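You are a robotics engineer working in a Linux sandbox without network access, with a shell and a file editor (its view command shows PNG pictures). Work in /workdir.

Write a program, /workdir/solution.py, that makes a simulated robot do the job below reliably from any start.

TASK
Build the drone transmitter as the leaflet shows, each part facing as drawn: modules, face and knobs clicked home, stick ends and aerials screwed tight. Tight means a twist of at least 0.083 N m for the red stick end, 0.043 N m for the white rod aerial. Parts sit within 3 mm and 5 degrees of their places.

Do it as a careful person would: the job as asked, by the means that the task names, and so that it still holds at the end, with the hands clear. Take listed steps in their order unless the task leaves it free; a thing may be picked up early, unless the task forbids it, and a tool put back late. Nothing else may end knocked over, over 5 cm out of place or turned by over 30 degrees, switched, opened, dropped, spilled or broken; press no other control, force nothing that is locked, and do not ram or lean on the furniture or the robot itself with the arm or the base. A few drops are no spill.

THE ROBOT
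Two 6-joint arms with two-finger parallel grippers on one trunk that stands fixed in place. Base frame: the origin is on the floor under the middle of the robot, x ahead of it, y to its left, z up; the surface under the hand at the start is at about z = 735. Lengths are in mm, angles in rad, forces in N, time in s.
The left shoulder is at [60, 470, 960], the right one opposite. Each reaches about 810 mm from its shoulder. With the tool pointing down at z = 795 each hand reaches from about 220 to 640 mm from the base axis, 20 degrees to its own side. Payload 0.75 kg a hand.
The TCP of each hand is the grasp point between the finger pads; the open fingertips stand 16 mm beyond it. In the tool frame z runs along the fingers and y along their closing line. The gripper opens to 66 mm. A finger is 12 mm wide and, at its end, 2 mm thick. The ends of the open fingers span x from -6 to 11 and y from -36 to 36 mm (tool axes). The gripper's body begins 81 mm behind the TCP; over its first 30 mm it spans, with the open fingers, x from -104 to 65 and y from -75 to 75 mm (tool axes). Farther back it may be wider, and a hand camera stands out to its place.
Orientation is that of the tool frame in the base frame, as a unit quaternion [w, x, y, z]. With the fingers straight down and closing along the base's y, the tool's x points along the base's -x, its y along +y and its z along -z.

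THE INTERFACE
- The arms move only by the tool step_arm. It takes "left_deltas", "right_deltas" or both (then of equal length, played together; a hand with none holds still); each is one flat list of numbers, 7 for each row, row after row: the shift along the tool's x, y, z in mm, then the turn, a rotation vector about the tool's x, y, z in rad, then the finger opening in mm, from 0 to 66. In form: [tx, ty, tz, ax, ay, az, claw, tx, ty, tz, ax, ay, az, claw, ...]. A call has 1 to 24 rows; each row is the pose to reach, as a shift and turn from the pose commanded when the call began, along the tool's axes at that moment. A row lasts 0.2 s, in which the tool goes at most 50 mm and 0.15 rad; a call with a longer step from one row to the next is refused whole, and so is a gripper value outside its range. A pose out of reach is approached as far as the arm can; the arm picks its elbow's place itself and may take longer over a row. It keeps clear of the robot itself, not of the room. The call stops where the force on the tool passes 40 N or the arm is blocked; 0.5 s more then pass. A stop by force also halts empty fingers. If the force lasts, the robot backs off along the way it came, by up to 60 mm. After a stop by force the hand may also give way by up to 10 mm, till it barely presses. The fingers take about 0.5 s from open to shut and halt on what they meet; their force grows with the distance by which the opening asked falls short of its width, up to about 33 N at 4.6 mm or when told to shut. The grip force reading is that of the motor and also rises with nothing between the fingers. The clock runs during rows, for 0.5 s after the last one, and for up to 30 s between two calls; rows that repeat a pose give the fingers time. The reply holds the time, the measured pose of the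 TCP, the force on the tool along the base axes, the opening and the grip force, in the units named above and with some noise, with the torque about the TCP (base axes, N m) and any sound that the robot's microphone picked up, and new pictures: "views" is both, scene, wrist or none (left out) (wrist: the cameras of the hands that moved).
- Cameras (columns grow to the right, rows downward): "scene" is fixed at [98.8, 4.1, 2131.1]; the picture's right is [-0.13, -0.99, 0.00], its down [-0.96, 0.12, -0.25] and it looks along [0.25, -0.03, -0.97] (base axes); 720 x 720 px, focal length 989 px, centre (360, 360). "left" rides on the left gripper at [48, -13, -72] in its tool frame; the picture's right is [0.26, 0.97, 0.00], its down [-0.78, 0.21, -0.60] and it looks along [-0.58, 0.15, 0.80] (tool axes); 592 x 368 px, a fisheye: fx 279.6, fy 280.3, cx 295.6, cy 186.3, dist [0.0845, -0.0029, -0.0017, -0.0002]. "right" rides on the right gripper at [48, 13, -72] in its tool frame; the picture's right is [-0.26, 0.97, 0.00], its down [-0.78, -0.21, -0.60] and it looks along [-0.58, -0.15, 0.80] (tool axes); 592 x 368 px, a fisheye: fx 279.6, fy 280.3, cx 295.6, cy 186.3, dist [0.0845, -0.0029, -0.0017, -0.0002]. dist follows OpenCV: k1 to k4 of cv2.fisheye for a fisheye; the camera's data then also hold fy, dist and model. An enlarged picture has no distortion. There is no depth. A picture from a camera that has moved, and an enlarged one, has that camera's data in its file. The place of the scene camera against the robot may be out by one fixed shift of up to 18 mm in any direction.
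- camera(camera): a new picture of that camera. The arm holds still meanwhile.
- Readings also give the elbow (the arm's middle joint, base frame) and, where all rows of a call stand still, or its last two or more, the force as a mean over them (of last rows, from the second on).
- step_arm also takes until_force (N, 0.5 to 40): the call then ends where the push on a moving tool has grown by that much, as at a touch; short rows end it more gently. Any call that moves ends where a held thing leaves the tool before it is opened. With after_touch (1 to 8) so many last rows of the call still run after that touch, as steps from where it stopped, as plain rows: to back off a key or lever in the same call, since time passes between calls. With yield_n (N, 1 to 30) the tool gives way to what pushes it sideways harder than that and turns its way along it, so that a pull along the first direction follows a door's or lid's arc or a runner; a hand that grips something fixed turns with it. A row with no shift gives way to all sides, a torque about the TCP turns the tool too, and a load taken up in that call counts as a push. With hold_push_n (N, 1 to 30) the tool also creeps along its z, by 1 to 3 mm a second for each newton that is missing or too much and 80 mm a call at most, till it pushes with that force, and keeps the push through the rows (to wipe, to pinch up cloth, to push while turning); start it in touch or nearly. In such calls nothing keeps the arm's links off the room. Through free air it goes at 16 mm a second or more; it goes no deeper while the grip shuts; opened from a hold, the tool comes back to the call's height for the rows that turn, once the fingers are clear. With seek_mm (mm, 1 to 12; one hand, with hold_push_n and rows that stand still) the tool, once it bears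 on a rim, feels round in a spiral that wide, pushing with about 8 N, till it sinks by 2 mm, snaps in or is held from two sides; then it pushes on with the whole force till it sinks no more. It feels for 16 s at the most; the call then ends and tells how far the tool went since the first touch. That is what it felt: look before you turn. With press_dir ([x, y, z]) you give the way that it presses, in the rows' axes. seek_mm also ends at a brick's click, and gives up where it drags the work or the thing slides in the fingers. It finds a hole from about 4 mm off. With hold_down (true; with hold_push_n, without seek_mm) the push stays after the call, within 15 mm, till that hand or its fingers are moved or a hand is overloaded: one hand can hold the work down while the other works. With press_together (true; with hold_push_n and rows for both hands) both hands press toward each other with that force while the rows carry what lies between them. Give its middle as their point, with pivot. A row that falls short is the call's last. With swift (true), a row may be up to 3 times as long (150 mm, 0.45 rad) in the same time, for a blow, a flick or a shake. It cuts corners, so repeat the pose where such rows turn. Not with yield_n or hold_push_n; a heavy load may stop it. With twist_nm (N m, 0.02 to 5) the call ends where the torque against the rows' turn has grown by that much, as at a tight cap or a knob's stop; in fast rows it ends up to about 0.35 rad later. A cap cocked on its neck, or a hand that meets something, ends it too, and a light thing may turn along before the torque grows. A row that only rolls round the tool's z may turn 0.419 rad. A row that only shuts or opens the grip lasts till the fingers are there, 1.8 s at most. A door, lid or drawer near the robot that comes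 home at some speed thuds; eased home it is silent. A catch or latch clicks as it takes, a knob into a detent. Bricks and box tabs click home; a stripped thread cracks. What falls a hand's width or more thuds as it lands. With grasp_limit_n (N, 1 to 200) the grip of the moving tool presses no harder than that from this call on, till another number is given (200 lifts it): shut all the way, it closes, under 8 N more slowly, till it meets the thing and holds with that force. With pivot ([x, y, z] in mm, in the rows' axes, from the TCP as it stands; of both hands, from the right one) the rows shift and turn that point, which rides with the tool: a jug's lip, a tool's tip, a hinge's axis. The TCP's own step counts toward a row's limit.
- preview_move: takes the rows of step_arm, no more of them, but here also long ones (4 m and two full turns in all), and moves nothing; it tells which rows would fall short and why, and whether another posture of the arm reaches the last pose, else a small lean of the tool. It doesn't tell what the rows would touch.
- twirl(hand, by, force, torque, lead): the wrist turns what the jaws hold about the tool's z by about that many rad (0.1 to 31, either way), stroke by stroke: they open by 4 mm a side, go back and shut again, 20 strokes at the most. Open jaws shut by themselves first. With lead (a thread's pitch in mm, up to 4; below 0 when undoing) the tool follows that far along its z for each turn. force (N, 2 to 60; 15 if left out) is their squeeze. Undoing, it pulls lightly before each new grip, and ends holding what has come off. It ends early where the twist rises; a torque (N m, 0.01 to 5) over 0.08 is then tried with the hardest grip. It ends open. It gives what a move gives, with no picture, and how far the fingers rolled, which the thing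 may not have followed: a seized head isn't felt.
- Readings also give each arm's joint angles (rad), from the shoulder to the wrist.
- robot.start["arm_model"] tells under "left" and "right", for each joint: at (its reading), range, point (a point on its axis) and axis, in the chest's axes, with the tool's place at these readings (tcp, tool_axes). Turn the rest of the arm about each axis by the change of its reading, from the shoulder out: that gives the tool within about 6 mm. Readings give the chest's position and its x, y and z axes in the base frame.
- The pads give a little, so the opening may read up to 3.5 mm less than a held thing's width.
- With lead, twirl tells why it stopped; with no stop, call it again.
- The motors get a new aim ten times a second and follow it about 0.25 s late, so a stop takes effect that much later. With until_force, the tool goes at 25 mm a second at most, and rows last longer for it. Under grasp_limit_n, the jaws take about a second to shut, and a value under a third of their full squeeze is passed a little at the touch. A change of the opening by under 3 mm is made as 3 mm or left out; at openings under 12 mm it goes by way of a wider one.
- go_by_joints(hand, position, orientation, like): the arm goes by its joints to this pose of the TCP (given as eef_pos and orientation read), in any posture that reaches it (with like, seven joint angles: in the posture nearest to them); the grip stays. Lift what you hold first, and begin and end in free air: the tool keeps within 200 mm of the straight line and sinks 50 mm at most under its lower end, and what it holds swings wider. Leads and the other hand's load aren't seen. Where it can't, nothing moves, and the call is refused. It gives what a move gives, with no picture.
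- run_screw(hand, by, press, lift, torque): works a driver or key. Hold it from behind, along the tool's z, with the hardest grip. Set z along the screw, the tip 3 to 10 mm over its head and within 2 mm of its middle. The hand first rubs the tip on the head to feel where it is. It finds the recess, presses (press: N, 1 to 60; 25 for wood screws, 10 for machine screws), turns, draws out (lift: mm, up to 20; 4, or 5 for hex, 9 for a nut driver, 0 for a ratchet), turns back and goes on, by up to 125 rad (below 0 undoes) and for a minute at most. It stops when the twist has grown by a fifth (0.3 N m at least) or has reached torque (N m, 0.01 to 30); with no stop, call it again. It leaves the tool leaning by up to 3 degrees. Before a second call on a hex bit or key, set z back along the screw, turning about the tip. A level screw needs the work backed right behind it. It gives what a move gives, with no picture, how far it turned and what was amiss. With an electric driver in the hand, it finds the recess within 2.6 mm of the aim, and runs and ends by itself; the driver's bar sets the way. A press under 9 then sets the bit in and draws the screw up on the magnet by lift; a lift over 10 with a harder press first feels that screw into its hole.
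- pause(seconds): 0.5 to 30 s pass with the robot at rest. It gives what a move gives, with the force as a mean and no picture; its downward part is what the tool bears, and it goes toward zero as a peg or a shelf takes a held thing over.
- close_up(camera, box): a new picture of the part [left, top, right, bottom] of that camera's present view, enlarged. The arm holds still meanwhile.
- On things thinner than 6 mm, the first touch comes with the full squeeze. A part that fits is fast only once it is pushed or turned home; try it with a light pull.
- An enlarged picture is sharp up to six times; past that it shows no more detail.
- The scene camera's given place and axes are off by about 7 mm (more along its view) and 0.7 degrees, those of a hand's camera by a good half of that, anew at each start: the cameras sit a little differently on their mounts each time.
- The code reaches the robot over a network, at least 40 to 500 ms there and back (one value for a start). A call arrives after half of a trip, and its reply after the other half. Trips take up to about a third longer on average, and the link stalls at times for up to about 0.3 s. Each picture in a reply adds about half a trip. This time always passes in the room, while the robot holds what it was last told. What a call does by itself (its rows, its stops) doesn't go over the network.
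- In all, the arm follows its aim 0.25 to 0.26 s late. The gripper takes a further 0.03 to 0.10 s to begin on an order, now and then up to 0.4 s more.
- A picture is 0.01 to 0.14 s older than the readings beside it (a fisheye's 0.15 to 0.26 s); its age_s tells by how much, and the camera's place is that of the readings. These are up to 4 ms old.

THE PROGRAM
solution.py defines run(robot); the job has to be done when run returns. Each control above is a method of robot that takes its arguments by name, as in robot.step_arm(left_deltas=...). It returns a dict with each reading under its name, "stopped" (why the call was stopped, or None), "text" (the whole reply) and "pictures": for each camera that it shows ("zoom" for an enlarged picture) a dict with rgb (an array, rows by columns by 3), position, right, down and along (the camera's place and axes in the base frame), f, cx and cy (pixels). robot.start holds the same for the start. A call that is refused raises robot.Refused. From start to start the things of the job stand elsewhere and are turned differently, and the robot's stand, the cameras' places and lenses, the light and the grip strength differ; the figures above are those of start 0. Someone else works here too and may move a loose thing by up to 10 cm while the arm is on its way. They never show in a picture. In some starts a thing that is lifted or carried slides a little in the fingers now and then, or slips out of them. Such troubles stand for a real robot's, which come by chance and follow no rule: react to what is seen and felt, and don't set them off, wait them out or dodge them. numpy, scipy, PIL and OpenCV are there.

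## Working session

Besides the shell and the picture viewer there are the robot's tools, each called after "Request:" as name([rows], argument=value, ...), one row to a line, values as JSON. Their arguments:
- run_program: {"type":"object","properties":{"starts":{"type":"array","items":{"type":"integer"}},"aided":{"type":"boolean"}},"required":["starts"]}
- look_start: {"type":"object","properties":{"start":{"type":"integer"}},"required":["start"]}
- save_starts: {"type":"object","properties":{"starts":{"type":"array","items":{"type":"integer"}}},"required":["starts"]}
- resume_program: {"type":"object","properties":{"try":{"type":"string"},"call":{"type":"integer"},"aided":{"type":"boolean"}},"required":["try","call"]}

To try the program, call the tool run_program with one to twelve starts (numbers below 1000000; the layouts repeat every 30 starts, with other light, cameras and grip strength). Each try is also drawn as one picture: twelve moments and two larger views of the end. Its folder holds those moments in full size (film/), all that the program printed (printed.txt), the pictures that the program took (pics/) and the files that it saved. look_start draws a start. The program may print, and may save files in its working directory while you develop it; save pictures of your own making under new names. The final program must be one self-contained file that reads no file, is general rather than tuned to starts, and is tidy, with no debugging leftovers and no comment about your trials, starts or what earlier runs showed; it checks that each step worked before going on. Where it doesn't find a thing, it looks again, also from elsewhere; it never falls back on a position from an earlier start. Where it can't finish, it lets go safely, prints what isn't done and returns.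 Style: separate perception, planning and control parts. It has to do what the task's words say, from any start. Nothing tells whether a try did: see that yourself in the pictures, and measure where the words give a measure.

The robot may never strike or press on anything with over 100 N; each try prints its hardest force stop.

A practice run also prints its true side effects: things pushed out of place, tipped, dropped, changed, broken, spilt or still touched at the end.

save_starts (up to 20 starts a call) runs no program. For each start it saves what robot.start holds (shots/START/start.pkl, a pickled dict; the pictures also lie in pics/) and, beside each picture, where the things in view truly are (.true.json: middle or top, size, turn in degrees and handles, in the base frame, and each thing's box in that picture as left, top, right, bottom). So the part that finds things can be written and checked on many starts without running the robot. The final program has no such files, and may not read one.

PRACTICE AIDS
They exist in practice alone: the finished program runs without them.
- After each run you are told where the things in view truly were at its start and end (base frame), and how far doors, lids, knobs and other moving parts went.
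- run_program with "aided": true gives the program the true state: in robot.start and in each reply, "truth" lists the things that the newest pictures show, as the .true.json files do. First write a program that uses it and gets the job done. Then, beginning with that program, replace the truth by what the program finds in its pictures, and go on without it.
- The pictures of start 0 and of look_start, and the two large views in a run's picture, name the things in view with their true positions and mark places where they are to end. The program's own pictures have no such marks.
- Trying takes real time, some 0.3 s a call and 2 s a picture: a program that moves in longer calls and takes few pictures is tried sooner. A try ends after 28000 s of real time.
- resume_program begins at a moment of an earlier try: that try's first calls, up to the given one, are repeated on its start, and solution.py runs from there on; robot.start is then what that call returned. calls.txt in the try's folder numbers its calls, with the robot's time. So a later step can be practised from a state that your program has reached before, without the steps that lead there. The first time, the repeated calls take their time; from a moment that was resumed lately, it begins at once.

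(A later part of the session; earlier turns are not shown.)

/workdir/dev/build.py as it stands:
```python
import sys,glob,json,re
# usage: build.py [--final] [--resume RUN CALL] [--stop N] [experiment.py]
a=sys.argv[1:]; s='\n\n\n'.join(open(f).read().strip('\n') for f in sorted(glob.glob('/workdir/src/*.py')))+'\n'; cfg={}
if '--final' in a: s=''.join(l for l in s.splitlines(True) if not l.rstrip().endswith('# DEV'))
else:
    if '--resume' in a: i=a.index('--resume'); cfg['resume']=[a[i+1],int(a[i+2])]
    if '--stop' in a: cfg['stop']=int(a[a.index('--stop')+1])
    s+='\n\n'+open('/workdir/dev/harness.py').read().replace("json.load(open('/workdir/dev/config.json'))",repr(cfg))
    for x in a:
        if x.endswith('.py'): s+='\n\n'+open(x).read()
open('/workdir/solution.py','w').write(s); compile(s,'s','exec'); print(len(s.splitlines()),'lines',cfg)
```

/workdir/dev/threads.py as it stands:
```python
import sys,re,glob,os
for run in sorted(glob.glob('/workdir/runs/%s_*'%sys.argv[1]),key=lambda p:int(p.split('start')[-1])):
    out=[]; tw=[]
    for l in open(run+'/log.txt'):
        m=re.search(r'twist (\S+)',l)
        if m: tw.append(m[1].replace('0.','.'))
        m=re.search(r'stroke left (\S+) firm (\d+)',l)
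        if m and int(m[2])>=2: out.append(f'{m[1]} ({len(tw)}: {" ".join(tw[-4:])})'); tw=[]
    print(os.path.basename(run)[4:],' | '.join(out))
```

View /tmp/m.png

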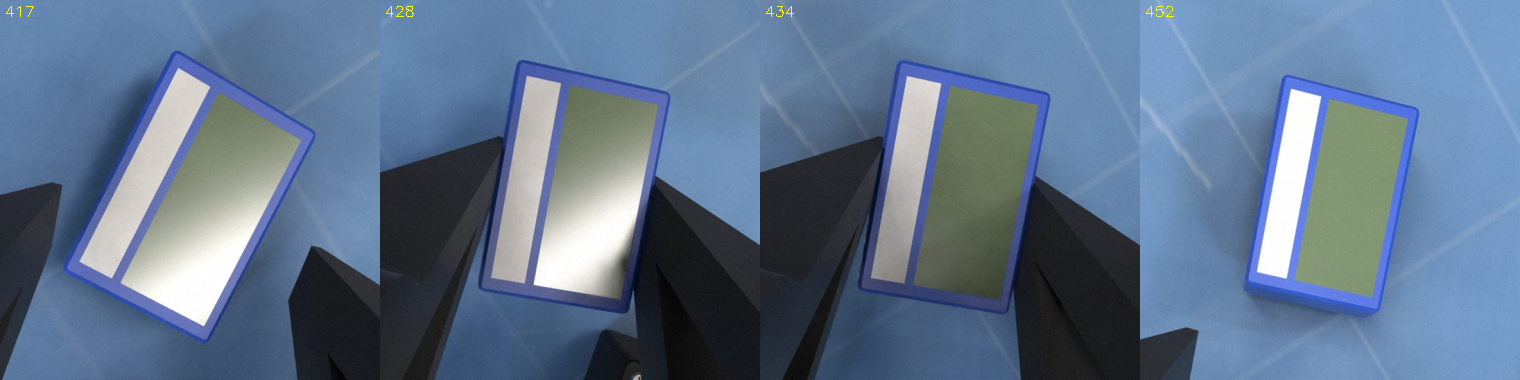

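Request:
run_program(starts=[240,242,243,245,247,248,249,256,270,272,273,275])

```text
start 240: the program ran to its end; ended at 2233 s after 1685 calls; force stops 0; side effects: none; picture: runs/050_start240/film.png
truly, at the start (base frame, mm): grey transmitter base middle [562.0, -70.0, 749.0], turned -30.0 degrees; green transmitter board middle [471.0, 98.0, 743.0], turned -75.0 degrees; teal transmitter battery middle [395.0, -94.0, 747.0], turned 27.0 degrees; control stick unit middle [667.0, 308.0, 762.0], turned 34.0 degrees; orange toggle switch unit middle [545.0, 272.0, 761.0], turned -176.0 degrees; silver vibration motor middle [381.0, 133.0, 748.0], turned -171.0 degrees; control stick unit middle [631.0, 155.0, 762.0], turned -92.0 degrees; orange toggle switch unit middle [395.0, 46.0, 761.0], turned -90.0 degrees; silver vibration motor middle [325.0, -137.0, 748.0], turned -176.0 degrees; blue display module middle [386.0, 292.0, 744.0], turned 163.0 degrees; silver radio module middle [637.0, 239.0, 744.0], turned -5.0 degrees; cream transmitter face middle [690.0, -339.0, 751.0], turned 161.0 degrees; red stick end middle [371.0, -212.0, 741.0], turned 86.0 degrees; yellow-topped knob middle [488.0, -314.0, 742.0], turned -69.0 degrees; white rod aerial middle [366.0, -319.0, 793.0], turned -120.0 degrees; red stick end middle [388.0, -38.0, 741.0], turned -87.0 degrees
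truly, at the end (base frame, mm): grey transmitter base middle [486.0, -333.0, 749.0], turned -8.0 degrees; green transmitter board middle [487.0, -330.0, 749.0], turned -8.0 degrees; teal transmitter battery middle [478.0, -390.0, 753.0], turned -8.0 degrees; control stick unit middle [538.0, -343.0, 768.0], turned -9.0 degrees; orange toggle switch unit middle [548.0, -301.0, 767.0], turned 172.0 degrees; silver vibration motor middle [534.0, -394.0, 754.0], turned 169.0 degrees; control stick unit middle [435.0, -328.0, 768.0], turned -8.0 degrees; orange toggle switch unit middle [436.0, -285.0, 767.0], turned -8.0 degrees; silver vibration motor middle [423.0, -378.0, 754.0], turned -81.0 degrees; blue display module middle [484.0, -348.0, 760.0], turned -8.0 degrees; silver radio module middle [490.0, -311.0, 759.0], turned -8.0 degrees; cream transmitter face middle [485.0, -344.0, 772.0], turned -8.0 degrees; red stick end middle [435.0, -328.0, 795.0], turned 105.0 degrees; yellow-topped knob middle [519.0, -296.0, 782.0], turned -46.0 degrees; white rod aerial middle [536.0, -269.0, 803.0], turned -114.0 degrees; red stick end middle [538.0, -343.0, 795.0], turned 147.0 degrees
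built

start 242: the program ran to its end; ended at 2848 s after 1829 calls; force stops 0; side effects: none; picture: runs/050_start242/film.png
truly, at the start (base frame, mm): grey transmitter base middle [568.0, 11.0, 749.0], turned -164.0 degrees; green transmitter board middle [373.0, 8.0, 743.0], turned 26.0 degrees; teal transmitter battery middle [387.0, 337.0, 747.0], turned 101.0 degrees; control stick unit middle [673.0, 218.0, 762.0], turned 141.0 degrees; orange toggle switch unit middle [538.0, 261.0, 761.0], turned 128.0 degrees; silver vibration motor middle [365.0, -73.0, 748.0], turned -4.0 degrees; control stick unit middle [527.0, 412.0, 762.0], turned 71.0 degrees; orange toggle switch unit middle [280.0, 146.0, 761.0], turned 9.0 degrees; silver vibration motor middle [477.0, 137.0, 748.0], turned 170.0 degrees; blue display module middle [359.0, 257.0, 744.0], turned 145.0 degrees; silver radio module middle [304.0, 375.0, 744.0], turned -33.0 degrees; cream transmitter face middle [604.0, -230.0, 751.0], turned 6.0 degrees; red stick end middle [380.0, -152.0, 741.0], turned 170.0 degrees; yellow-topped knob middle [319.0, -78.0, 742.0], turned 107.0 degrees; white rod aerial middle [445.0, -321.0, 793.0], turned -95.0 degrees; red stick end middle [436.0, -74.0, 741.0], turned -106.0 degrees
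truly, at the end (base frame, mm): grey transmitter base middle [371.0, -174.0, 749.0], turned -180.0 degrees; green transmitter board middle [371.0, -177.0, 749.0], turned -180.0 degrees; teal transmitter battery middle [371.0, -116.0, 753.0], turned -180.0 degrees; control stick unit middle [423.0, -171.0, 768.0], turned 180.0 degrees; orange toggle switch unit middle [315.0, -215.0, 767.0], turned 0.0 degrees; silver vibration motor middle [427.0, -120.0, 754.0], turned 110.0 degrees; control stick unit middle [319.0, -171.0, 768.0], turned 0.0 degrees; orange toggle switch unit middle [427.0, -214.0, 767.0], turned 0.0 degrees; silver vibration motor middle [315.0, -120.0, 754.0], turned 153.0 degrees; blue display module middle [371.0, -159.0, 760.0], turned -180.0 degrees; silver radio module middle [371.0, -196.0, 759.0], turned 0.0 degrees; cream transmitter face middle [371.0, -163.0, 772.0], turned -180.0 degrees; red stick end middle [423.0, -171.0, 795.0], turned -53.0 degrees; yellow-topped knob middle [398.0, -215.0, 782.0], turned 47.0 degrees; white rod aerial middle [331.0, -245.0, 803.0], turned -75.0 degrees; red stick end middle [319.0, -171.0, 795.0], turned -53.0 degrees
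built

start 243: the program ran to its end; ended at 2798 s after 1826 calls; force stops 0; side effects: none; picture: runs/050_start243/film.png
truly, at the start (base frame, mm): grey transmitter base middle [544.0, 152.0, 749.0], turned 70.0 degrees; green transmitter board middle [357.0, 453.0, 743.0], turned 170.0 degrees; teal transmitter battery middle [294.0, 117.0, 747.0], turned -148.0 degrees; control stick unit middle [596.0, 383.0, 762.0], turned 80.0 degrees; orange toggle switch unit middle [302.0, 302.0, 761.0], turned 163.0 degrees; silver vibration motor middle [278.0, 217.0, 748.0], turned -164.0 degrees; control stick unit middle [384.0, 253.0, 762.0], turned 101.0 degrees; orange toggle switch unit middle [322.0, 538.0, 761.0], turned -23.0 degrees; silver vibration motor middle [368.0, 65.0, 748.0], turned 59.0 degrees; blue display module middle [474.0, 542.0, 744.0], turned -73.0 degrees; silver radio module middle [407.0, 49.0, 744.0], turned 99.0 degrees; cream transmitter face middle [505.0, -94.0, 751.0], turned 79.0 degrees; red stick end middle [280.0, -222.0, 741.0], turned 169.0 degrees; yellow-topped knob middle [306.0, -36.0, 742.0], turned -169.0 degrees; white rod aerial middle [426.0, -257.0, 793.0], turned -99.0 degrees; red stick end middle [344.0, -125.0, 741.0], turned 108.0 degrees
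truly, at the end (base frame, mm): grey transmitter base middle [357.0, -144.0, 749.0], turned 39.0 degrees; green transmitter board middle [355.0, -141.0, 749.0], turned 39.0 degrees; teal transmitter battery middle [393.0, -188.0, 753.0], turned 38.0 degrees; control stick unit middle [399.0, -113.0, 768.0], turned -141.0 degrees; orange toggle switch unit middle [288.0, -147.0, 767.0], turned -141.0 degrees; silver vibration motor middle [434.0, -150.0, 754.0], turned 161.0 degrees; control stick unit middle [318.0, -178.0, 768.0], turned -141.0 degrees; orange toggle switch unit middle [375.0, -77.0, 767.0], turned 38.0 degrees; silver vibration motor middle [347.0, -221.0, 754.0], turned -37.0 degrees; blue display module middle [366.0, -155.0, 760.0], turned 39.0 degrees; silver radio module middle [343.0, -126.0, 759.0], turned 39.0 degrees; cream transmitter face middle [364.0, -152.0, 772.0], turned 39.0 degrees; red stick end middle [399.0, -113.0, 795.0], turned -34.0 degrees; yellow-topped knob middle [352.0, -94.0, 782.0], turned -176.0 degrees; white rod aerial middle [344.0, -64.0, 803.0], turned -82.0 degrees; red stick end middle [318.0, -178.0, 795.0], turned 151.0 degrees
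built

start 245: the program ran to its end; ended at 2521 s after 1714 calls; force stops 0; side effects: none; picture: runs/050_start245/film.png
truly, at the start (base frame, mm): grey transmitter base middle [475.0, -131.0, 749.0], turned -178.0 degrees; green transmitter board middle [551.0, 59.0, 743.0], turned 9.0 degrees; teal transmitter battery middle [623.0, -123.0, 747.0], turned 41.0 degrees; control stick unit middle [482.0, 336.0, 762.0], turned 135.0 degrees; orange toggle switch unit middle [616.0, 121.0, 761.0], turned 87.0 degrees; silver vibration motor middle [491.0, 9.0, 748.0], turned -70.0 degrees; control stick unit middle [456.0, 80.0, 762.0], turned -17.0 degrees; orange toggle switch unit middle [304.0, 234.0, 761.0], turned -142.0 degrees; silver vibration motor middle [460.0, 234.0, 748.0], turned -118.0 degrees; blue display module middle [367.0, 73.0, 744.0], turned 48.0 degrees; silver radio module middle [397.0, -260.0, 744.0], turned 147.0 degrees; cream transmitter face middle [542.0, -358.0, 751.0], turned 37.0 degrees; red stick end middle [285.0, 46.0, 741.0], turned -93.0 degrees; yellow-topped knob middle [326.0, -122.0, 742.0], turned -97.0 degrees; white rod aerial middle [378.0, -366.0, 793.0], turned -95.0 degrees; red stick end middle [534.0, -17.0, 741.0], turned 113.0 degrees
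truly, at the end (base frame, mm): grey transmitter base middle [435.0, -224.0, 749.0], turned -166.0 degrees; teal transmitter battery middle [420.0, -168.0, 753.0], turned -166.0 degrees; control stick unit middle [384.0, -234.0, 768.0], turned 14.0 degrees; orange toggle switch unit middle [390.0, -277.0, 767.0], turned 14.0 degrees; silver vibration motor middle [476.0, -158.0, 754.0], turned 5.0 degrees; control stick unit middle [484.0, -209.0, 768.0], turned -166.0 degrees; orange toggle switch unit middle [499.0, -249.0, 767.0], turned -166.0 degrees; silver vibration motor middle [367.0, -186.0, 754.0], turned -132.0 degrees; blue display module middle [431.0, -210.0, 760.0], turned -166.0 degrees; silver radio module middle [440.0, -246.0, 759.0], turned -166.0 degrees; cream transmitter face middle [432.0, -214.0, 772.0], turned -165.0 degrees; red stick end middle [484.0, -209.0, 795.0], turned -33.0 degrees; yellow-topped knob middle [471.0, -257.0, 782.0], turned -143.0 degrees; white rod aerial middle [413.0, -302.0, 803.0], turned -62.0 degrees; red stick end middle [384.0, -234.0, 795.0], turned -70.0 degrees; yellow-topped knob middle [419.0, -271.0, 782.0], turned -126.0 degrees
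built

start 247: the program ran to its end; ended at 3142 s after 1665 calls; force stops 0; side effects: none; picture: runs/050_start247/film.png
truly, at the start (base frame, mm): grey transmitter base middle [481.0, -85.0, 749.0], turned -92.0 degrees; green transmitter board middle [588.0, 353.0, 743.0], turned 62.0 degrees; teal transmitter battery middle [332.0, 18.0, 747.0], turned 143.0 degrees; control stick unit middle [448.0, 146.0, 762.0], turned -126.0 degrees; orange toggle switch unit middle [581.0, 258.0, 761.0], turned 10.0 degrees; silver vibration motor middle [335.0, -161.0, 748.0], turned -31.0 degrees; control stick unit middle [548.0, 54.0, 762.0], turned -57.0 degrees; orange toggle switch unit middle [281.0, 115.0, 761.0], turned 120.0 degrees; silver vibration motor middle [505.0, 223.0, 748.0], turned 142.0 degrees; blue display module middle [329.0, 274.0, 744.0], turned -65.0 degrees; silver radio module middle [532.0, 122.0, 744.0], turned 42.0 degrees; cream transmitter face middle [522.0, -315.0, 751.0], turned -82.0 degrees; red stick end middle [370.0, 159.0, 741.0], turned 120.0 degrees; yellow-topped knob middle [291.0, -391.0, 742.0], turned 154.0 degrees; white rod aerial middle [374.0, -239.0, 793.0], turned -97.0 degrees; red stick end middle [407.0, -350.0, 741.0], turned 79.0 degrees
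truly, at the end (base frame, mm): grey transmitter base middle [511.0, -358.0, 749.0], turned -76.0 degrees; green transmitter board middle [515.0, -358.0, 749.0], turned -76.0 degrees; teal transmitter battery middle [456.0, -372.0, 753.0], turned -76.0 degrees; control stick unit middle [522.0, -409.0, 768.0], turned 104.0 degrees; orange toggle switch unit middle [564.0, -402.0, 767.0], turned -76.0 degrees; silver vibration motor middle [446.0, -317.0, 754.0], turned -62.0 degrees; control stick unit middle [496.0, -309.0, 768.0], turned -76.0 degrees; orange toggle switch unit middle [537.0, -294.0, 767.0], turned 104.0 degrees; silver vibration motor middle [473.0, -426.0, 754.0], turned 92.0 degrees; blue display module middle [498.0, -362.0, 760.0], turned -76.0 degrees; cream transmitter face middle [501.0, -361.0, 772.0], turned -76.0 degrees; red stick end middle [522.0, -409.0, 795.0], turned 154.0 degrees; yellow-topped knob middle [545.0, -322.0, 782.0], turned -124.0 degrees; white rod aerial middle [589.0, -379.0, 803.0], turned -107.0 degrees; red stick end middle [496.0, -309.0, 795.0], turned 110.0 degrees; yellow-topped knob middle [558.0, -374.0, 782.0], turned 179.0 degrees
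built

start 248: the program ran to its end; ended at 2353 s after 1850 calls; force stops 0; side effects: none; picture: runs/050_start248/film.png
truly, at the start (base frame, mm): grey transmitter base middle [510.0, -37.0, 749.0], turned 176.0 degrees; green transmitter board middle [585.0, 220.0, 743.0], turned 61.0 degrees; teal transmitter battery middle [319.0, 42.0, 747.0], turned -30.0 degrees; control stick unit middle [358.0, 116.0, 762.0], turned -111.0 degrees; orange toggle switch unit middle [283.0, 233.0, 761.0], turned -86.0 degrees; silver vibration motor middle [527.0, 136.0, 748.0], turned 103.0 degrees; control stick unit middle [322.0, 366.0, 762.0], turned 0.0 degrees; orange toggle switch unit middle [466.0, 335.0, 761.0], turned 168.0 degrees; silver vibration motor middle [329.0, 263.0, 748.0], turned 173.0 degrees; blue display module middle [623.0, 376.0, 744.0], turned 164.0 degrees; silver radio module middle [370.0, 179.0, 744.0], turned 32.0 degrees; cream transmitter face middle [543.0, -290.0, 751.0], turned -8.0 degrees; red stick end middle [378.0, -457.0, 741.0], turned -48.0 degrees; yellow-topped knob middle [452.0, 77.0, 742.0], turned -45.0 degrees; white rod aerial middle [307.0, -292.0, 793.0], turned -114.0 degrees; red stick end middle [381.0, -294.0, 741.0], turned -164.0 degrees
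truly, at the end (base frame, mm): grey transmitter base middle [387.0, -181.0, 749.0], turned -129.0 degrees; green transmitter board middle [390.0, -184.0, 749.0], turned -128.0 degrees; teal transmitter battery middle [342.0, -146.0, 753.0], turned -129.0 degrees; control stick unit middle [418.0, -139.0, 768.0], turned -129.0 degrees; orange toggle switch unit middle [454.0, -163.0, 767.0], turned -129.0 degrees; silver vibration motor middle [380.0, -105.0, 754.0], turned 66.0 degrees; control stick unit middle [353.0, -220.0, 768.0], turned -129.0 degrees; orange toggle switch unit middle [384.0, -250.0, 767.0], turned 51.0 degrees; silver vibration motor middle [310.0, -192.0, 754.0], turned -123.0 degrees; blue display module middle [376.0, -173.0, 760.0], turned -128.0 degrees; silver radio module middle [405.0, -196.0, 759.0], turned 52.0 degrees; cream transmitter face middle [379.0, -175.0, 772.0], turned -128.0 degrees; red stick end middle [353.0, -220.0, 795.0], turned -106.0 degrees; yellow-topped knob middle [403.0, -228.0, 782.0], turned -68.0 degrees; white rod aerial middle [417.0, -257.0, 803.0], turned -99.0 degrees; red stick end middle [418.0, -139.0, 795.0], turned -48.0 degrees
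built

start 249: the program ran to its end; ended at 2567 s after 1724 calls; force stops 0; side effects: none; picture: runs/050_start249/film.png
truly, at the start (base frame, mm): grey transmitter base middle [493.0, -79.0, 749.0], turned 23.0 degrees; green transmitter board middle [541.0, 237.0, 743.0], turned 46.0 degrees; teal transmitter battery middle [336.0, -65.0, 747.0], turned 137.0 degrees; control stick unit middle [312.0, 229.0, 762.0], turned -171.0 degrees; orange toggle switch unit middle [574.0, 119.0, 761.0], turned -27.0 degrees; silver vibration motor middle [411.0, 312.0, 748.0], turned 111.0 degrees; control stick unit middle [425.0, 138.0, 762.0], turned -38.0 degrees; orange toggle switch unit middle [493.0, 307.0, 761.0], turned 113.0 degrees; silver vibration motor middle [528.0, 109.0, 748.0], turned 75.0 degrees; blue display module middle [311.0, 119.0, 744.0], turned -139.0 degrees; silver radio module middle [620.0, 124.0, 744.0], turned -46.0 degrees; cream transmitter face middle [444.0, -474.0, 751.0], turned -180.0 degrees; red stick end middle [426.0, -250.0, 741.0], turned 177.0 degrees; yellow-topped knob middle [348.0, 62.0, 742.0], turned -38.0 degrees; white rod aerial middle [364.0, -304.0, 793.0], turned -107.0 degrees; red stick end middle [271.0, -67.0, 741.0], turned 56.0 degrees
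truly, at the end (base frame, mm): grey transmitter base middle [424.0, -186.0, 749.0], turned 30.0 degrees; green transmitter board middle [422.0, -182.0, 749.0], turned 30.0 degrees; teal transmitter battery middle [453.0, -235.0, 753.0], turned 30.0 degrees; control stick unit middle [470.0, -162.0, 768.0], turned -151.0 degrees; orange toggle switch unit middle [355.0, -179.0, 767.0], turned 30.0 degrees; silver vibration motor middle [499.0, -204.0, 754.0], turned 114.0 degrees; control stick unit middle [380.0, -214.0, 768.0], turned 30.0 degrees; orange toggle switch unit middle [452.0, -123.0, 767.0], turned 29.0 degrees; silver vibration motor middle [402.0, -260.0, 754.0], turned 46.0 degrees; blue display module middle [431.0, -198.0, 760.0], turned 30.0 degrees; silver radio module middle [413.0, -166.0, 759.0], turned 30.0 degrees; cream transmitter face middle [429.0, -195.0, 772.0], turned 29.0 degrees; red stick end middle [380.0, -214.0, 795.0], turned 51.0 degrees; yellow-topped knob middle [427.0, -136.0, 782.0], turned -68.0 degrees; white rod aerial middle [424.0, -105.0, 803.0], turned -74.0 degrees; red stick end middle [470.0, -162.0, 795.0], turned 156.0 degrees
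built

start 256: the program ran to its end; ended at 2262 s after 1746 calls; force stops 0; side effects: none; picture: runs/050_start256/film.png
truly, at the start (base frame, mm): grey transmitter base middle [360.0, -46.0, 749.0], turned 13.0 degrees; green transmitter board middle [274.0, 328.0, 743.0], turned -174.0 degrees; teal transmitter battery middle [521.0, -63.0, 747.0], turned 59.0 degrees; control stick unit middle [491.0, 240.0, 762.0], turned 171.0 degrees; orange toggle switch unit middle [416.0, 223.0, 761.0], turned -89.0 degrees; silver vibration motor middle [411.0, 264.0, 748.0], turned 175.0 degrees; control stick unit middle [514.0, 37.0, 762.0], turned 43.0 degrees; orange toggle switch unit middle [480.0, 461.0, 761.0], turned 110.0 degrees; silver vibration motor middle [353.0, 412.0, 748.0], turned -124.0 degrees; blue display module middle [607.0, 316.0, 744.0], turned -22.0 degrees; silver radio module middle [354.0, 234.0, 744.0], turned 37.0 degrees; cream transmitter face middle [563.0, -213.0, 751.0], turned -89.0 degrees; red stick end middle [406.0, -235.0, 741.0], turned -113.0 degrees; yellow-topped knob middle [533.0, -412.0, 742.0], turned 3.0 degrees; white rod aerial middle [284.0, -299.0, 793.0], turned -104.0 degrees; red stick end middle [361.0, 150.0, 741.0], turned 105.0 degrees
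truly, at the end (base frame, mm): grey transmitter base middle [325.0, -122.0, 749.0], turned -2.0 degrees; green transmitter board middle [325.0, -119.0, 749.0], turned -2.0 degrees; control stick unit middle [376.0, -127.0, 768.0], turned 178.0 degrees; orange toggle switch unit middle [271.0, -80.0, 767.0], turned 178.0 degrees; silver vibration motor middle [267.0, -174.0, 754.0], turned 84.0 degrees; control stick unit middle [273.0, -123.0, 768.0], turned -2.0 degrees; orange toggle switch unit middle [382.0, -84.0, 767.0], turned -2.0 degrees; silver vibration motor middle [379.0, -178.0, 754.0], turned -141.0 degrees; blue display module middle [325.0, -137.0, 760.0], turned -2.0 degrees; silver radio module middle [326.0, -100.0, 759.0], turned -2.0 degrees; cream transmitter face middle [325.0, -133.0, 772.0], turned -2.0 degrees; red stick end middle [273.0, -123.0, 795.0], turned -41.0 degrees; yellow-topped knob middle [353.0, -82.0, 782.0], turned 101.0 degrees; white rod aerial middle [367.0, -53.0, 803.0], turned -77.0 degrees; red stick end middle [376.0, -127.0, 795.0], turned -54.0 degrees; yellow-topped knob middle [299.0, -80.0, 782.0], turned 158.0 degrees
built

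start 270: the program ran to its end; ended at 2179 s after 1633 calls; force stops 0; side effects: none; picture: runs/050_start270/film.png
truly, at the start (base frame, mm): grey transmitter base middle [562.0, -70.0, 749.0], turned -30.0 degrees; green transmitter board middle [471.0, 98.0, 743.0], turned -75.0 degrees; teal transmitter battery middle [395.0, -94.0, 747.0], turned 27.0 degrees; control stick unit middle [667.0, 308.0, 762.0], turned 34.0 degrees; orange toggle switch unit middle [545.0, 272.0, 761.0], turned -176.0 degrees; silver vibration motor middle [381.0, 133.0, 748.0], turned -171.0 degrees; control stick unit middle [631.0, 155.0, 762.0], turned -92.0 degrees; orange toggle switch unit middle [395.0, 46.0, 761.0], turned -90.0 degrees; silver vibration motor middle [325.0, -137.0, 748.0], turned -176.0 degrees; blue display module middle [386.0, 292.0, 744.0], turned 163.0 degrees; silver radio module middle [637.0, 239.0, 744.0], turned -5.0 degrees; cream transmitter face middle [690.0, -339.0, 751.0], turned 161.0 degrees; red stick end middle [371.0, -212.0, 741.0], turned 86.0 degrees; yellow-topped knob middle [488.0, -314.0, 742.0], turned -69.0 degrees; white rod aerial middle [366.0, -319.0, 793.0], turned -120.0 degrees; red stick end middle [388.0, -38.0, 741.0], turned -87.0 degrees
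truly, at the end (base frame, mm): grey transmitter base middle [486.0, -331.0, 749.0], turned -12.0 degrees; green transmitter board middle [487.0, -328.0, 749.0], turned -12.0 degrees; teal transmitter battery middle [474.0, -387.0, 753.0], turned -12.0 degrees; control stick unit middle [536.0, -345.0, 768.0], turned -12.0 degrees; orange toggle switch unit middle [549.0, -303.0, 767.0], turned 168.0 degrees; silver vibration motor middle [529.0, -395.0, 754.0], turned 150.0 degrees; control stick unit middle [434.0, -323.0, 768.0], turned -12.0 degrees; orange toggle switch unit middle [439.0, -280.0, 767.0], turned -12.0 degrees; silver vibration motor middle [420.0, -371.0, 754.0], turned -85.0 degrees; blue display module middle [483.0, -345.0, 760.0], turned -12.0 degrees; silver radio module middle [491.0, -309.0, 759.0], turned -12.0 degrees; cream transmitter face middle [483.0, -341.0, 772.0], turned -12.0 degrees; red stick end middle [434.0, -323.0, 795.0], turned 113.0 degrees; yellow-topped knob middle [521.0, -296.0, 782.0], turned -50.0 degrees; white rod aerial middle [539.0, -271.0, 803.0], turned -117.0 degrees; red stick end middle [536.0, -345.0, 795.0], turned 99.0 degrees
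built

start 272: the program ran to its end; ended at 2551 s after 1893 calls; force stops 0; side effects: none; picture: runs/050_start272/film.png
truly, at the start (base frame, mm): grey transmitter base middle [568.0, 11.0, 749.0], turned -164.0 degrees; green transmitter board middle [373.0, 8.0, 743.0], turned 26.0 degrees; teal transmitter battery middle [387.0, 337.0, 747.0], turned 101.0 degrees; control stick unit middle [673.0, 218.0, 762.0], turned 141.0 degrees; orange toggle switch unit middle [538.0, 261.0, 761.0], turned 128.0 degrees; silver vibration motor middle [365.0, -73.0, 748.0], turned -4.0 degrees; control stick unit middle [527.0, 412.0, 762.0], turned 71.0 degrees; orange toggle switch unit middle [280.0, 146.0, 761.0], turned 9.0 degrees; silver vibration motor middle [477.0, 137.0, 748.0], turned 170.0 degrees; blue display module middle [359.0, 257.0, 744.0], turned 145.0 degrees; silver radio module middle [304.0, 375.0, 744.0], turned -33.0 degrees; cream transmitter face middle [604.0, -230.0, 751.0], turned 6.0 degrees; red stick end middle [380.0, -152.0, 741.0], turned 170.0 degrees; yellow-topped knob middle [319.0, -78.0, 742.0], turned 107.0 degrees; white rod aerial middle [445.0, -321.0, 793.0], turned -95.0 degrees; red stick end middle [436.0, -74.0, 741.0], turned -106.0 degrees
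truly, at the end (base frame, mm): grey transmitter base middle [370.0, -174.0, 749.0], turned 178.0 degrees; green transmitter board middle [370.0, -177.0, 749.0], turned 178.0 degrees; teal transmitter battery middle [372.0, -116.0, 753.0], turned 178.0 degrees; control stick unit middle [422.0, -173.0, 768.0], turned 178.0 degrees; orange toggle switch unit middle [313.0, -213.0, 767.0], turned -2.0 degrees; silver vibration motor middle [428.0, -122.0, 754.0], turned 18.0 degrees; control stick unit middle [318.0, -170.0, 768.0], turned -2.0 degrees; orange toggle switch unit middle [425.0, -216.0, 767.0], turned 178.0 degrees; silver vibration motor middle [316.0, -119.0, 754.0], turned 151.0 degrees; blue display module middle [370.0, -159.0, 760.0], turned 178.0 degrees; silver radio module middle [369.0, -196.0, 759.0], turned -2.0 degrees; cream transmitter face middle [370.0, -163.0, 772.0], turned 178.0 degrees; red stick end middle [318.0, -170.0, 795.0], turned -39.0 degrees; yellow-topped knob middle [396.0, -216.0, 782.0], turned 62.0 degrees; white rod aerial middle [328.0, -243.0, 803.0], turned -92.0 degrees; red stick end middle [422.0, -173.0, 795.0], turned -70.0 degrees
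built

start 273: the program ran to its end; ended at 2480 s after 1808 calls; force stops 0; side effects: none; picture: runs/050_start273/film.png
truly, at the start (base frame, mm): grey transmitter base middle [544.0, 152.0, 749.0], turned 70.0 degrees; green transmitter board middle [357.0, 453.0, 743.0], turned 170.0 degrees; teal transmitter battery middle [294.0, 117.0, 747.0], turned -148.0 degrees; control stick unit middle [596.0, 383.0, 762.0], turned 80.0 degrees; orange toggle switch unit middle [302.0, 302.0, 761.0], turned 163.0 degrees; silver vibration motor middle [278.0, 217.0, 748.0], turned -164.0 degrees; control stick unit middle [384.0, 253.0, 762.0], turned 101.0 degrees; orange toggle switch unit middle [322.0, 538.0, 761.0], turned -23.0 degrees; silver vibration motor middle [368.0, 65.0, 748.0], turned 59.0 degrees; blue display module middle [474.0, 542.0, 744.0], turned -73.0 degrees; silver radio module middle [407.0, 49.0, 744.0], turned 99.0 degrees; cream transmitter face middle [505.0, -94.0, 751.0], turned 79.0 degrees; red stick end middle [280.0, -222.0, 741.0], turned 169.0 degrees; yellow-topped knob middle [306.0, -36.0, 742.0], turned -169.0 degrees; white rod aerial middle [426.0, -257.0, 793.0], turned -99.0 degrees; red stick end middle [344.0, -125.0, 741.0], turned 108.0 degrees
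truly, at the end (base frame, mm): grey transmitter base middle [358.0, -140.0, 749.0], turned 42.0 degrees; green transmitter board middle [356.0, -137.0, 749.0], turned 41.0 degrees; teal transmitter battery middle [396.0, -183.0, 753.0], turned 42.0 degrees; control stick unit middle [399.0, -107.0, 768.0], turned 41.0 degrees; orange toggle switch unit middle [289.0, -146.0, 767.0], turned -138.0 degrees; silver vibration motor middle [435.0, -142.0, 754.0], turned -152.0 degrees; control stick unit middle [321.0, -176.0, 768.0], turned -138.0 degrees; orange toggle switch unit middle [373.0, -73.0, 767.0], turned 41.0 degrees; silver vibration motor middle [352.0, -217.0, 754.0], turned -34.0 degrees; blue display module middle [368.0, -151.0, 760.0], turned 42.0 degrees; silver radio module middle [343.0, -123.0, 759.0], turned 42.0 degrees; cream transmitter face middle [365.0, -148.0, 772.0], turned 41.0 degrees; red stick end middle [399.0, -107.0, 795.0], turned -132.0 degrees; yellow-topped knob middle [351.0, -91.0, 782.0], turned -172.0 degrees; white rod aerial middle [341.0, -61.0, 803.0], turned -79.0 degrees; red stick end middle [321.0, -176.0, 795.0], turned -27.0 degrees
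built

start 275: the program ran to its end; ended at 2579 s after 1698 calls; force stops 0; side effects: none; picture: runs/050_start275/film.png
truly, at the start (base frame, mm): grey transmitter base middle [475.0, -131.0, 749.0], turned -178.0 degrees; green transmitter board middle [551.0, 59.0, 743.0], turned 9.0 degrees; teal transmitter battery middle [623.0, -123.0, 747.0], turned 41.0 degrees; control stick unit middle [482.0, 336.0, 762.0], turned 135.0 degrees; orange toggle switch unit middle [616.0, 121.0, 761.0], turned 87.0 degrees; silver vibration motor middle [491.0, 9.0, 748.0], turned -70.0 degrees; control stick unit middle [456.0, 80.0, 762.0], turned -17.0 degrees; orange toggle switch unit middle [304.0, 234.0, 761.0], turned -142.0 degrees; silver vibration motor middle [460.0, 234.0, 748.0], turned -118.0 degrees; blue display module middle [367.0, 73.0, 744.0], turned 48.0 degrees; silver radio module middle [397.0, -260.0, 744.0], turned 147.0 degrees; cream transmitter face middle [542.0, -358.0, 751.0], turned 37.0 degrees; red stick end middle [285.0, 46.0, 741.0], turned -93.0 degrees; yellow-topped knob middle [326.0, -122.0, 742.0], turned -97.0 degrees; white rod aerial middle [378.0, -366.0, 793.0], turned -95.0 degrees; red stick end middle [534.0, -17.0, 741.0], turned 113.0 degrees
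truly, at the end (base frame, mm): grey transmitter base middle [434.0, -231.0, 749.0], turned -167.0 degrees; green transmitter board middle [434.0, -234.0, 749.0], turned -168.0 degrees; control stick unit middle [382.0, -240.0, 768.0], turned 12.0 degrees; orange toggle switch unit middle [388.0, -283.0, 767.0], turned 12.0 degrees; silver vibration motor middle [476.0, -167.0, 754.0], turned 3.0 degrees; control stick unit middle [484.0, -217.0, 768.0], turned -167.0 degrees; orange toggle switch unit middle [497.0, -258.0, 767.0], turned -167.0 degrees; silver vibration motor middle [367.0, -191.0, 754.0], turned -135.0 degrees; blue display module middle [431.0, -217.0, 760.0], turned -168.0 degrees; silver radio module middle [439.0, -253.0, 759.0], turned -167.0 degrees; cream transmitter face middle [431.0, -221.0, 772.0], turned -167.0 degrees; red stick end middle [484.0, -217.0, 795.0], turned -57.0 degrees; yellow-topped knob middle [469.0, -265.0, 782.0], turned -132.0 degrees; white rod aerial middle [410.0, -308.0, 803.0], turned -77.0 degrees; red stick end middle [382.0, -240.0, 795.0], turned 155.0 degrees; yellow-topped knob middle [416.0, -277.0, 782.0], turned -128.0 degrees
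built
```

```bash
cd /workdir; python3 dev/sum.py 050 | cut -c1-400; python3 dev/threads.py 050 | cut -c1-200 | head -14
```

```text
050_start240 (17) 1005:WIGGLE; END 1685 calls, t 2233 cpu 53
050_start242 (17) END 1829 calls, t 2847 cpu 64
050_start243 (17) END 1826 calls, t 2798 cpu 62
050_start245 (17) END 1714 calls, t 2520 cpu 57
050_start247 (17) lacking ['base']; END 1665 calls, t 3142 cpu 60
050_start248 (17) 152:board lies otherwise; 357:display module is not where it was; 726:insp toggle switch s0.69 [-0.1 -0.5 2.7|0.3 -0.2 -0.0]; END 1850 calls, t 2353 cpu 58
050_start249 (17) 320:radio module is not where it was; END 1724 calls, t 2567 cpu 59
050_start256 (17) 1028:WIGGLE; END 1746 calls, t 2262 cpu 57
050_start270 (17) 977:WIGGLE; END 1633 calls, t 2179 cpu 52
050_start272 (17) 1183:WIGGLE; END 1893 calls, t 2551 cpu 64
050_start273 (17) 270:battery is not where it was; 325:battery slipped; 473:board slipped; END 1808 calls, t 2480 cpu 64
050_start275 (17) END 1698 calls, t 2578 cpu 54
start240 -0.36 (6: -.01 .07 .18 .24) | -0.61 (3: .23 .18 .15) | -0.19 (4: .04 .13 .26 .18) | -0.18 (4: .13 .07 .13 .15) | -0.09 (3: .11 .17 .17)
start242 -0.28 (5: .12 .16 .16 .15) | -0.38 (6: .12 .13 .23 .24) | -0.09 (3: .10 .12 .17) | -0.28 (5: .12 .13 .07 .17)
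start243 -0.37 (6: .12 .08 .15 .25) | -0.63 (3: .23 .19 .14) | -0.18 (4: .10 .15 .17 .27) | -0.09 (3: .12 .16 .13) | -0.19 (4: .08 .12 .16 .19)
start245 -0.36 (6: .01 .06 .15 .20) | -0.19 (4: .08 .16 .15 .18) | -0.18 (4: .15 .10 .07 .09) | -0.71 (10: .14 .09 .06 .10)
start247 -0.36 (6: .07 .08 .15 .25) | -0.18 (4: .05 .18 .14 .18) | -0.09 (3: .11 .11 .12) | -0.10 (3: .09 .12 .20)
start248 -0.18 (4: .10 .17 .18 .17) | -0.28 (5: .11 .15 .17 .18) | -0.28 (5: .09 .08 .08 .16) | -0.18 (4: .07 .09 .11 .16)
start249 -0.63 (9: .12 .15 .15 .17) | -0.36 (6: .02 .10 .13 .21) | -0.62 (3: .31 .25 .20) | -0.38 (6: .05 .10 .08 .11) | -0.10 (3: .09 .12 .14)
start256 -0.18 (4: .10 .14 .26 .20) | -0.36 (6: -.01 .05 .18 .24) | -0.91 (6: .11 .07 .01 -.02) | -0.08 (3: .11 .17 .15) | -0.10 (3: .12 .17 .13)
start270 -0.09 (3: .17 .15 .22) | -0.09 (3: .15 .15 .25) | -0.28 (5: .09 .06 .11 .17) | -0.10 (3: .11 .15 .15)
start272 -0.18 (4: .13 .12 .23 .26) | 0.16 (3: .16 .25 .23) | -0.09 (3: .10 .11 .15) | -0.36 (6: .07 .07 .12 .09) | -0.81 (5: .11 .06 .08 .15)
start273 0.07 (3: .16 .16 .25) | -0.18 (4: .02 .21 .20 .19) | -0.20 (4: .06 .09 .16 .15) | -0.10 (3: .12 .14 .14)
start275 -0.09 (3: .21 .20 .19) | -0.37 (6: .09 .14 .22 .24) | -0.27 (5: .06 .09 .06 .14) | -0.18 (4: .07 .12 .15 .20)
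```

```bash
cd /workdir; python3 dev/build.py --final; python3 -m py_compile solution.py && echo compiled; python3 -m pyflakes solution.py 2>&1 | head -5; grep -n -i -E "DEV|debug|log\(|keep\(|checkpoint|pickle|open\(|trial|start [0-9]|earlier run|TODO|truth|print\(" solution.py | cut -c1-170; awk 'length>120' solution.py | wc -l; sed -n 1,45p solution.py; grep -n "^# [A-Z]" solution.py
```

```text
2769 lines {}
compiled
python3.13: No module named pyflakes
714:        self.tone = np.log(cv2.GaussianBlur(self.rgb.astype(np.float32), (0, 0), 0.8) + 25)
719:        smooth = np.log(cv2.GaussianBlur(self.rgb.astype(np.float32), (0, 0), 1.3) + 8)
725:        likely = (red < -0.3) & (red > -1.1) & (green < -0.08) & (green > -0.5) & (bright > np.log(55))
815:                  for image in (np.log(view.rgb[..., :2].sum(2, dtype=np.float32) + 10), view.mat.astype(np.uint8)))
876:    return np.log(np.stack([colours, colours / np.maximum(SHINE[material, None], 1)], 1) + 25)
995:    """An estimate with these standard deviations along and about the given axes."""
1001:TRIALS = np.r_[np.zeros((1, 6)), np.random.default_rng(1).normal(size=(1199, 6))]
1021:        steps = scale * TRIALS @ root.T
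1064:    colours = np.log(colours + (255 - colours) * np.minimum(glare, 1) + 8) - np.log(ALBEDO[MATERIAL["mat"]] + 8)
1308:def footprint(view, kind, T):
1343:            if 0.12 < blob.area / footprint(view, kind, kind.resting(middle, rest)) < 4:
1430:    gain = np.log(np.sqrt(shares) @ np.exp(swatch.gain.reshape(len(COLOURS), 2, -1).max(1)) / np.sqrt(shares).sum())
2766:        print("The transmitter is built.")
2768:        print(f"Stopped: {reason}. Not done:", ", ".join(kind.name for kind, _ in STEPS[job.done:]))
0
"""Builds the drone transmitter of the leaflet with two soft arms.

Sections: geometry, shapes of the parts, perception, planning, control, the job.
Lengths are in mm, angles in rad. A pose is a 4 x 4 matrix.
"""
import itertools
from contextlib import suppress
from dataclasses import dataclass, replace
from functools import cached_property

import cv2
import numpy as np
from scipy.spatial import ConvexHull
from scipy.spatial.transform import Rotation

cv2.setNumThreads(1)


# =============================================================================
# Geometry
# =============================================================================

DEG = np.pi / 180
EX, EY, EZ = np.eye(3)
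TABLE_Z = 735.0


def rot(vector):
    return cv2.Rodrigues(np.asarray(vector, float).reshape(3))[0]


def rotvec(matrix):
    return Rotation.from_matrix(matrix[:3, :3]).as_rotvec()


def pose(position=(0, 0, 0), rotation=None):
    T = np.eye(4)
    T[:3, 3] = position
    if rotation is not None:
        T[:3, :3] = rotation
    return T


def flat_pose(x, y, z, yaw=0.0):
    return pose((x, y, z), rot(EZ * yaw))
20:# Geometry
103:# Kinematics
269:# Shapes
272:# The colour of each material's level faces, under a light that makes the mat look as given.
694:# Perception: pictures, and the camera's true place from the grid of the mat
870:# Perception: fitting a shape to the edges in a picture
1050:# Perception: telling things apart by their colours
1125:# Perception: what lies where on the table
1418:# Perception: a part that lies any way on or against other things
1490:# Planning: room for the hand, postures, ways
1628:# Planning: how to take a part, and where to put it
1969:# Control: one arm with its gripper and camera
1974:# A joint's aim less its reading: in the middle of its friction, and how much more it takes to slide it.
1975:# The second rows are for each unit of the hand's lever about the shoulder.
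2201:# Control: looking for things, taking them, leaving them, fitting them
2588:# The job
```

```bash
cd /workdir; grep -n "#" solution.py | grep -v "# ====" | cut -c1-175 | sed -E 's/^([0-9]+):.*  # /\1: # /' | head -70
```

```text
20:# Geometry
103:# Kinematics
200: # which side of its play each joint lies on
269:# Shapes
272:# The colour of each material's level faces, under a light that makes the mat look as given.
524: # the middle of a grip, in the tool's frame
538: # the turn about z after which it looks the same; 0 if it is round
539: # (spot between the fingers, closing direction or None for any level one, width, cost)
540: # its poses in the base's frame
541: # how far above its seat it meets the things that guide it
543: # the least twist (N m) with which it is screwed tight
544: # how far it turns on its way down
545: # the grip (N) with which it is tightened; the fingers slip before it comes to harm
546: # the widths of the grips with so little hold that the fingertips first have to touch down
547: # it is found on its side
548: # its weight against kinds that look much like it
599: # it is to be on the wrist's axis
606: # mm for each rad
607: # the cost of a grip that is only good for moving a thing about
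694:# Perception: pictures, and the camera's true place from the grid of the mat
712: # mesh of the fingers, in the camera's frame
713: # where on the table the mat lies
870:# Perception: fitting a shape to the edges in a picture
1050:# Perception: telling things apart by their colours
1125:# Perception: what lies where on the table
1129: # nothing is put down beyond this, where the leaflet stands
1156: # where its middle lies if that is just above the table
1159: # hardly any of it is cut off by the fingers or the picture's border
1200: # blobs that were seen only in part or could not be told
1418:# Perception: a part that lies any way on or against other things
1422: # how many turns of a part are tried, upright, on its side and upside down
1490:# Planning: room for the hand, postures, ways
1498: # how far ahead and how high above the table the robot's stand reaches
1628:# Planning: how to take a part, and where to put it
1631: # how much wider than a part the fingers open to let go of it
1632: # the most slope of the fingers' closing line at a thing that rests on the table
1633: # of leaving a part a quarter turn off upright, which takes one more move
1969:# Control: one arm with its gripper and camera
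1973: # the arm trails its aim, and a picture is older than its readings
1974:# A joint's aim less its reading: in the middle of its friction, and how much more it takes to slide it.
1975:# The second rows are for each unit of the hand's lever about the shoulder.
1978: # rad of lead for each N mm of torque
1979: # mm that count as much as a mm or a rad of error
1992: # whether something has been heard to snap home
1995: # the thing in the fingers, and its pose in the tool's frame
1996: # what the joints have lately needed beyond their usual lead
1997: # the joints as commanded
1999: # poses of the tool at which something went wrong
2201:# Control: looking for things, taking them, leaving them, fitting them
2204: # fingers that shut farther hold nothing
2206: # a part is tight once so many readings pass its twist by this much (N m)
2221: # how far the part that was last started on a thread has yet to turn
2565: # the last strokes need the pads' middle
2588:# The job
2593: # for each step
2594: # a part that costs more to fit from where it lies is first brought nearer
2608: # where the base was found to stand well
2609: # how many of the steps are finished
```

```bash
cd /workdir; sed -i 's/\bTRIALS\b/SAMPLES/g' src/40_fit.py; grep -n "SAMPLES" src/*.py | cut -c1-140; python3 dev/build.py --final; python3 -c "import solution; print('imports')"; rm -rf __pycache__; cp solution.py /tmp/final_ctx13.py; md5sum solution.py
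```

```text
src/40_fit.py:134:SAMPLES = np.r_[np.zeros((1, 6)), np.random.default_rng(1).normal(size=(1199, 6))]
src/40_fit.py:154:        steps = scale * SAMPLES @ root.T
2769 lines {}
imports
c1f2db8649389f36317cf012605e25f4  solution.py
```

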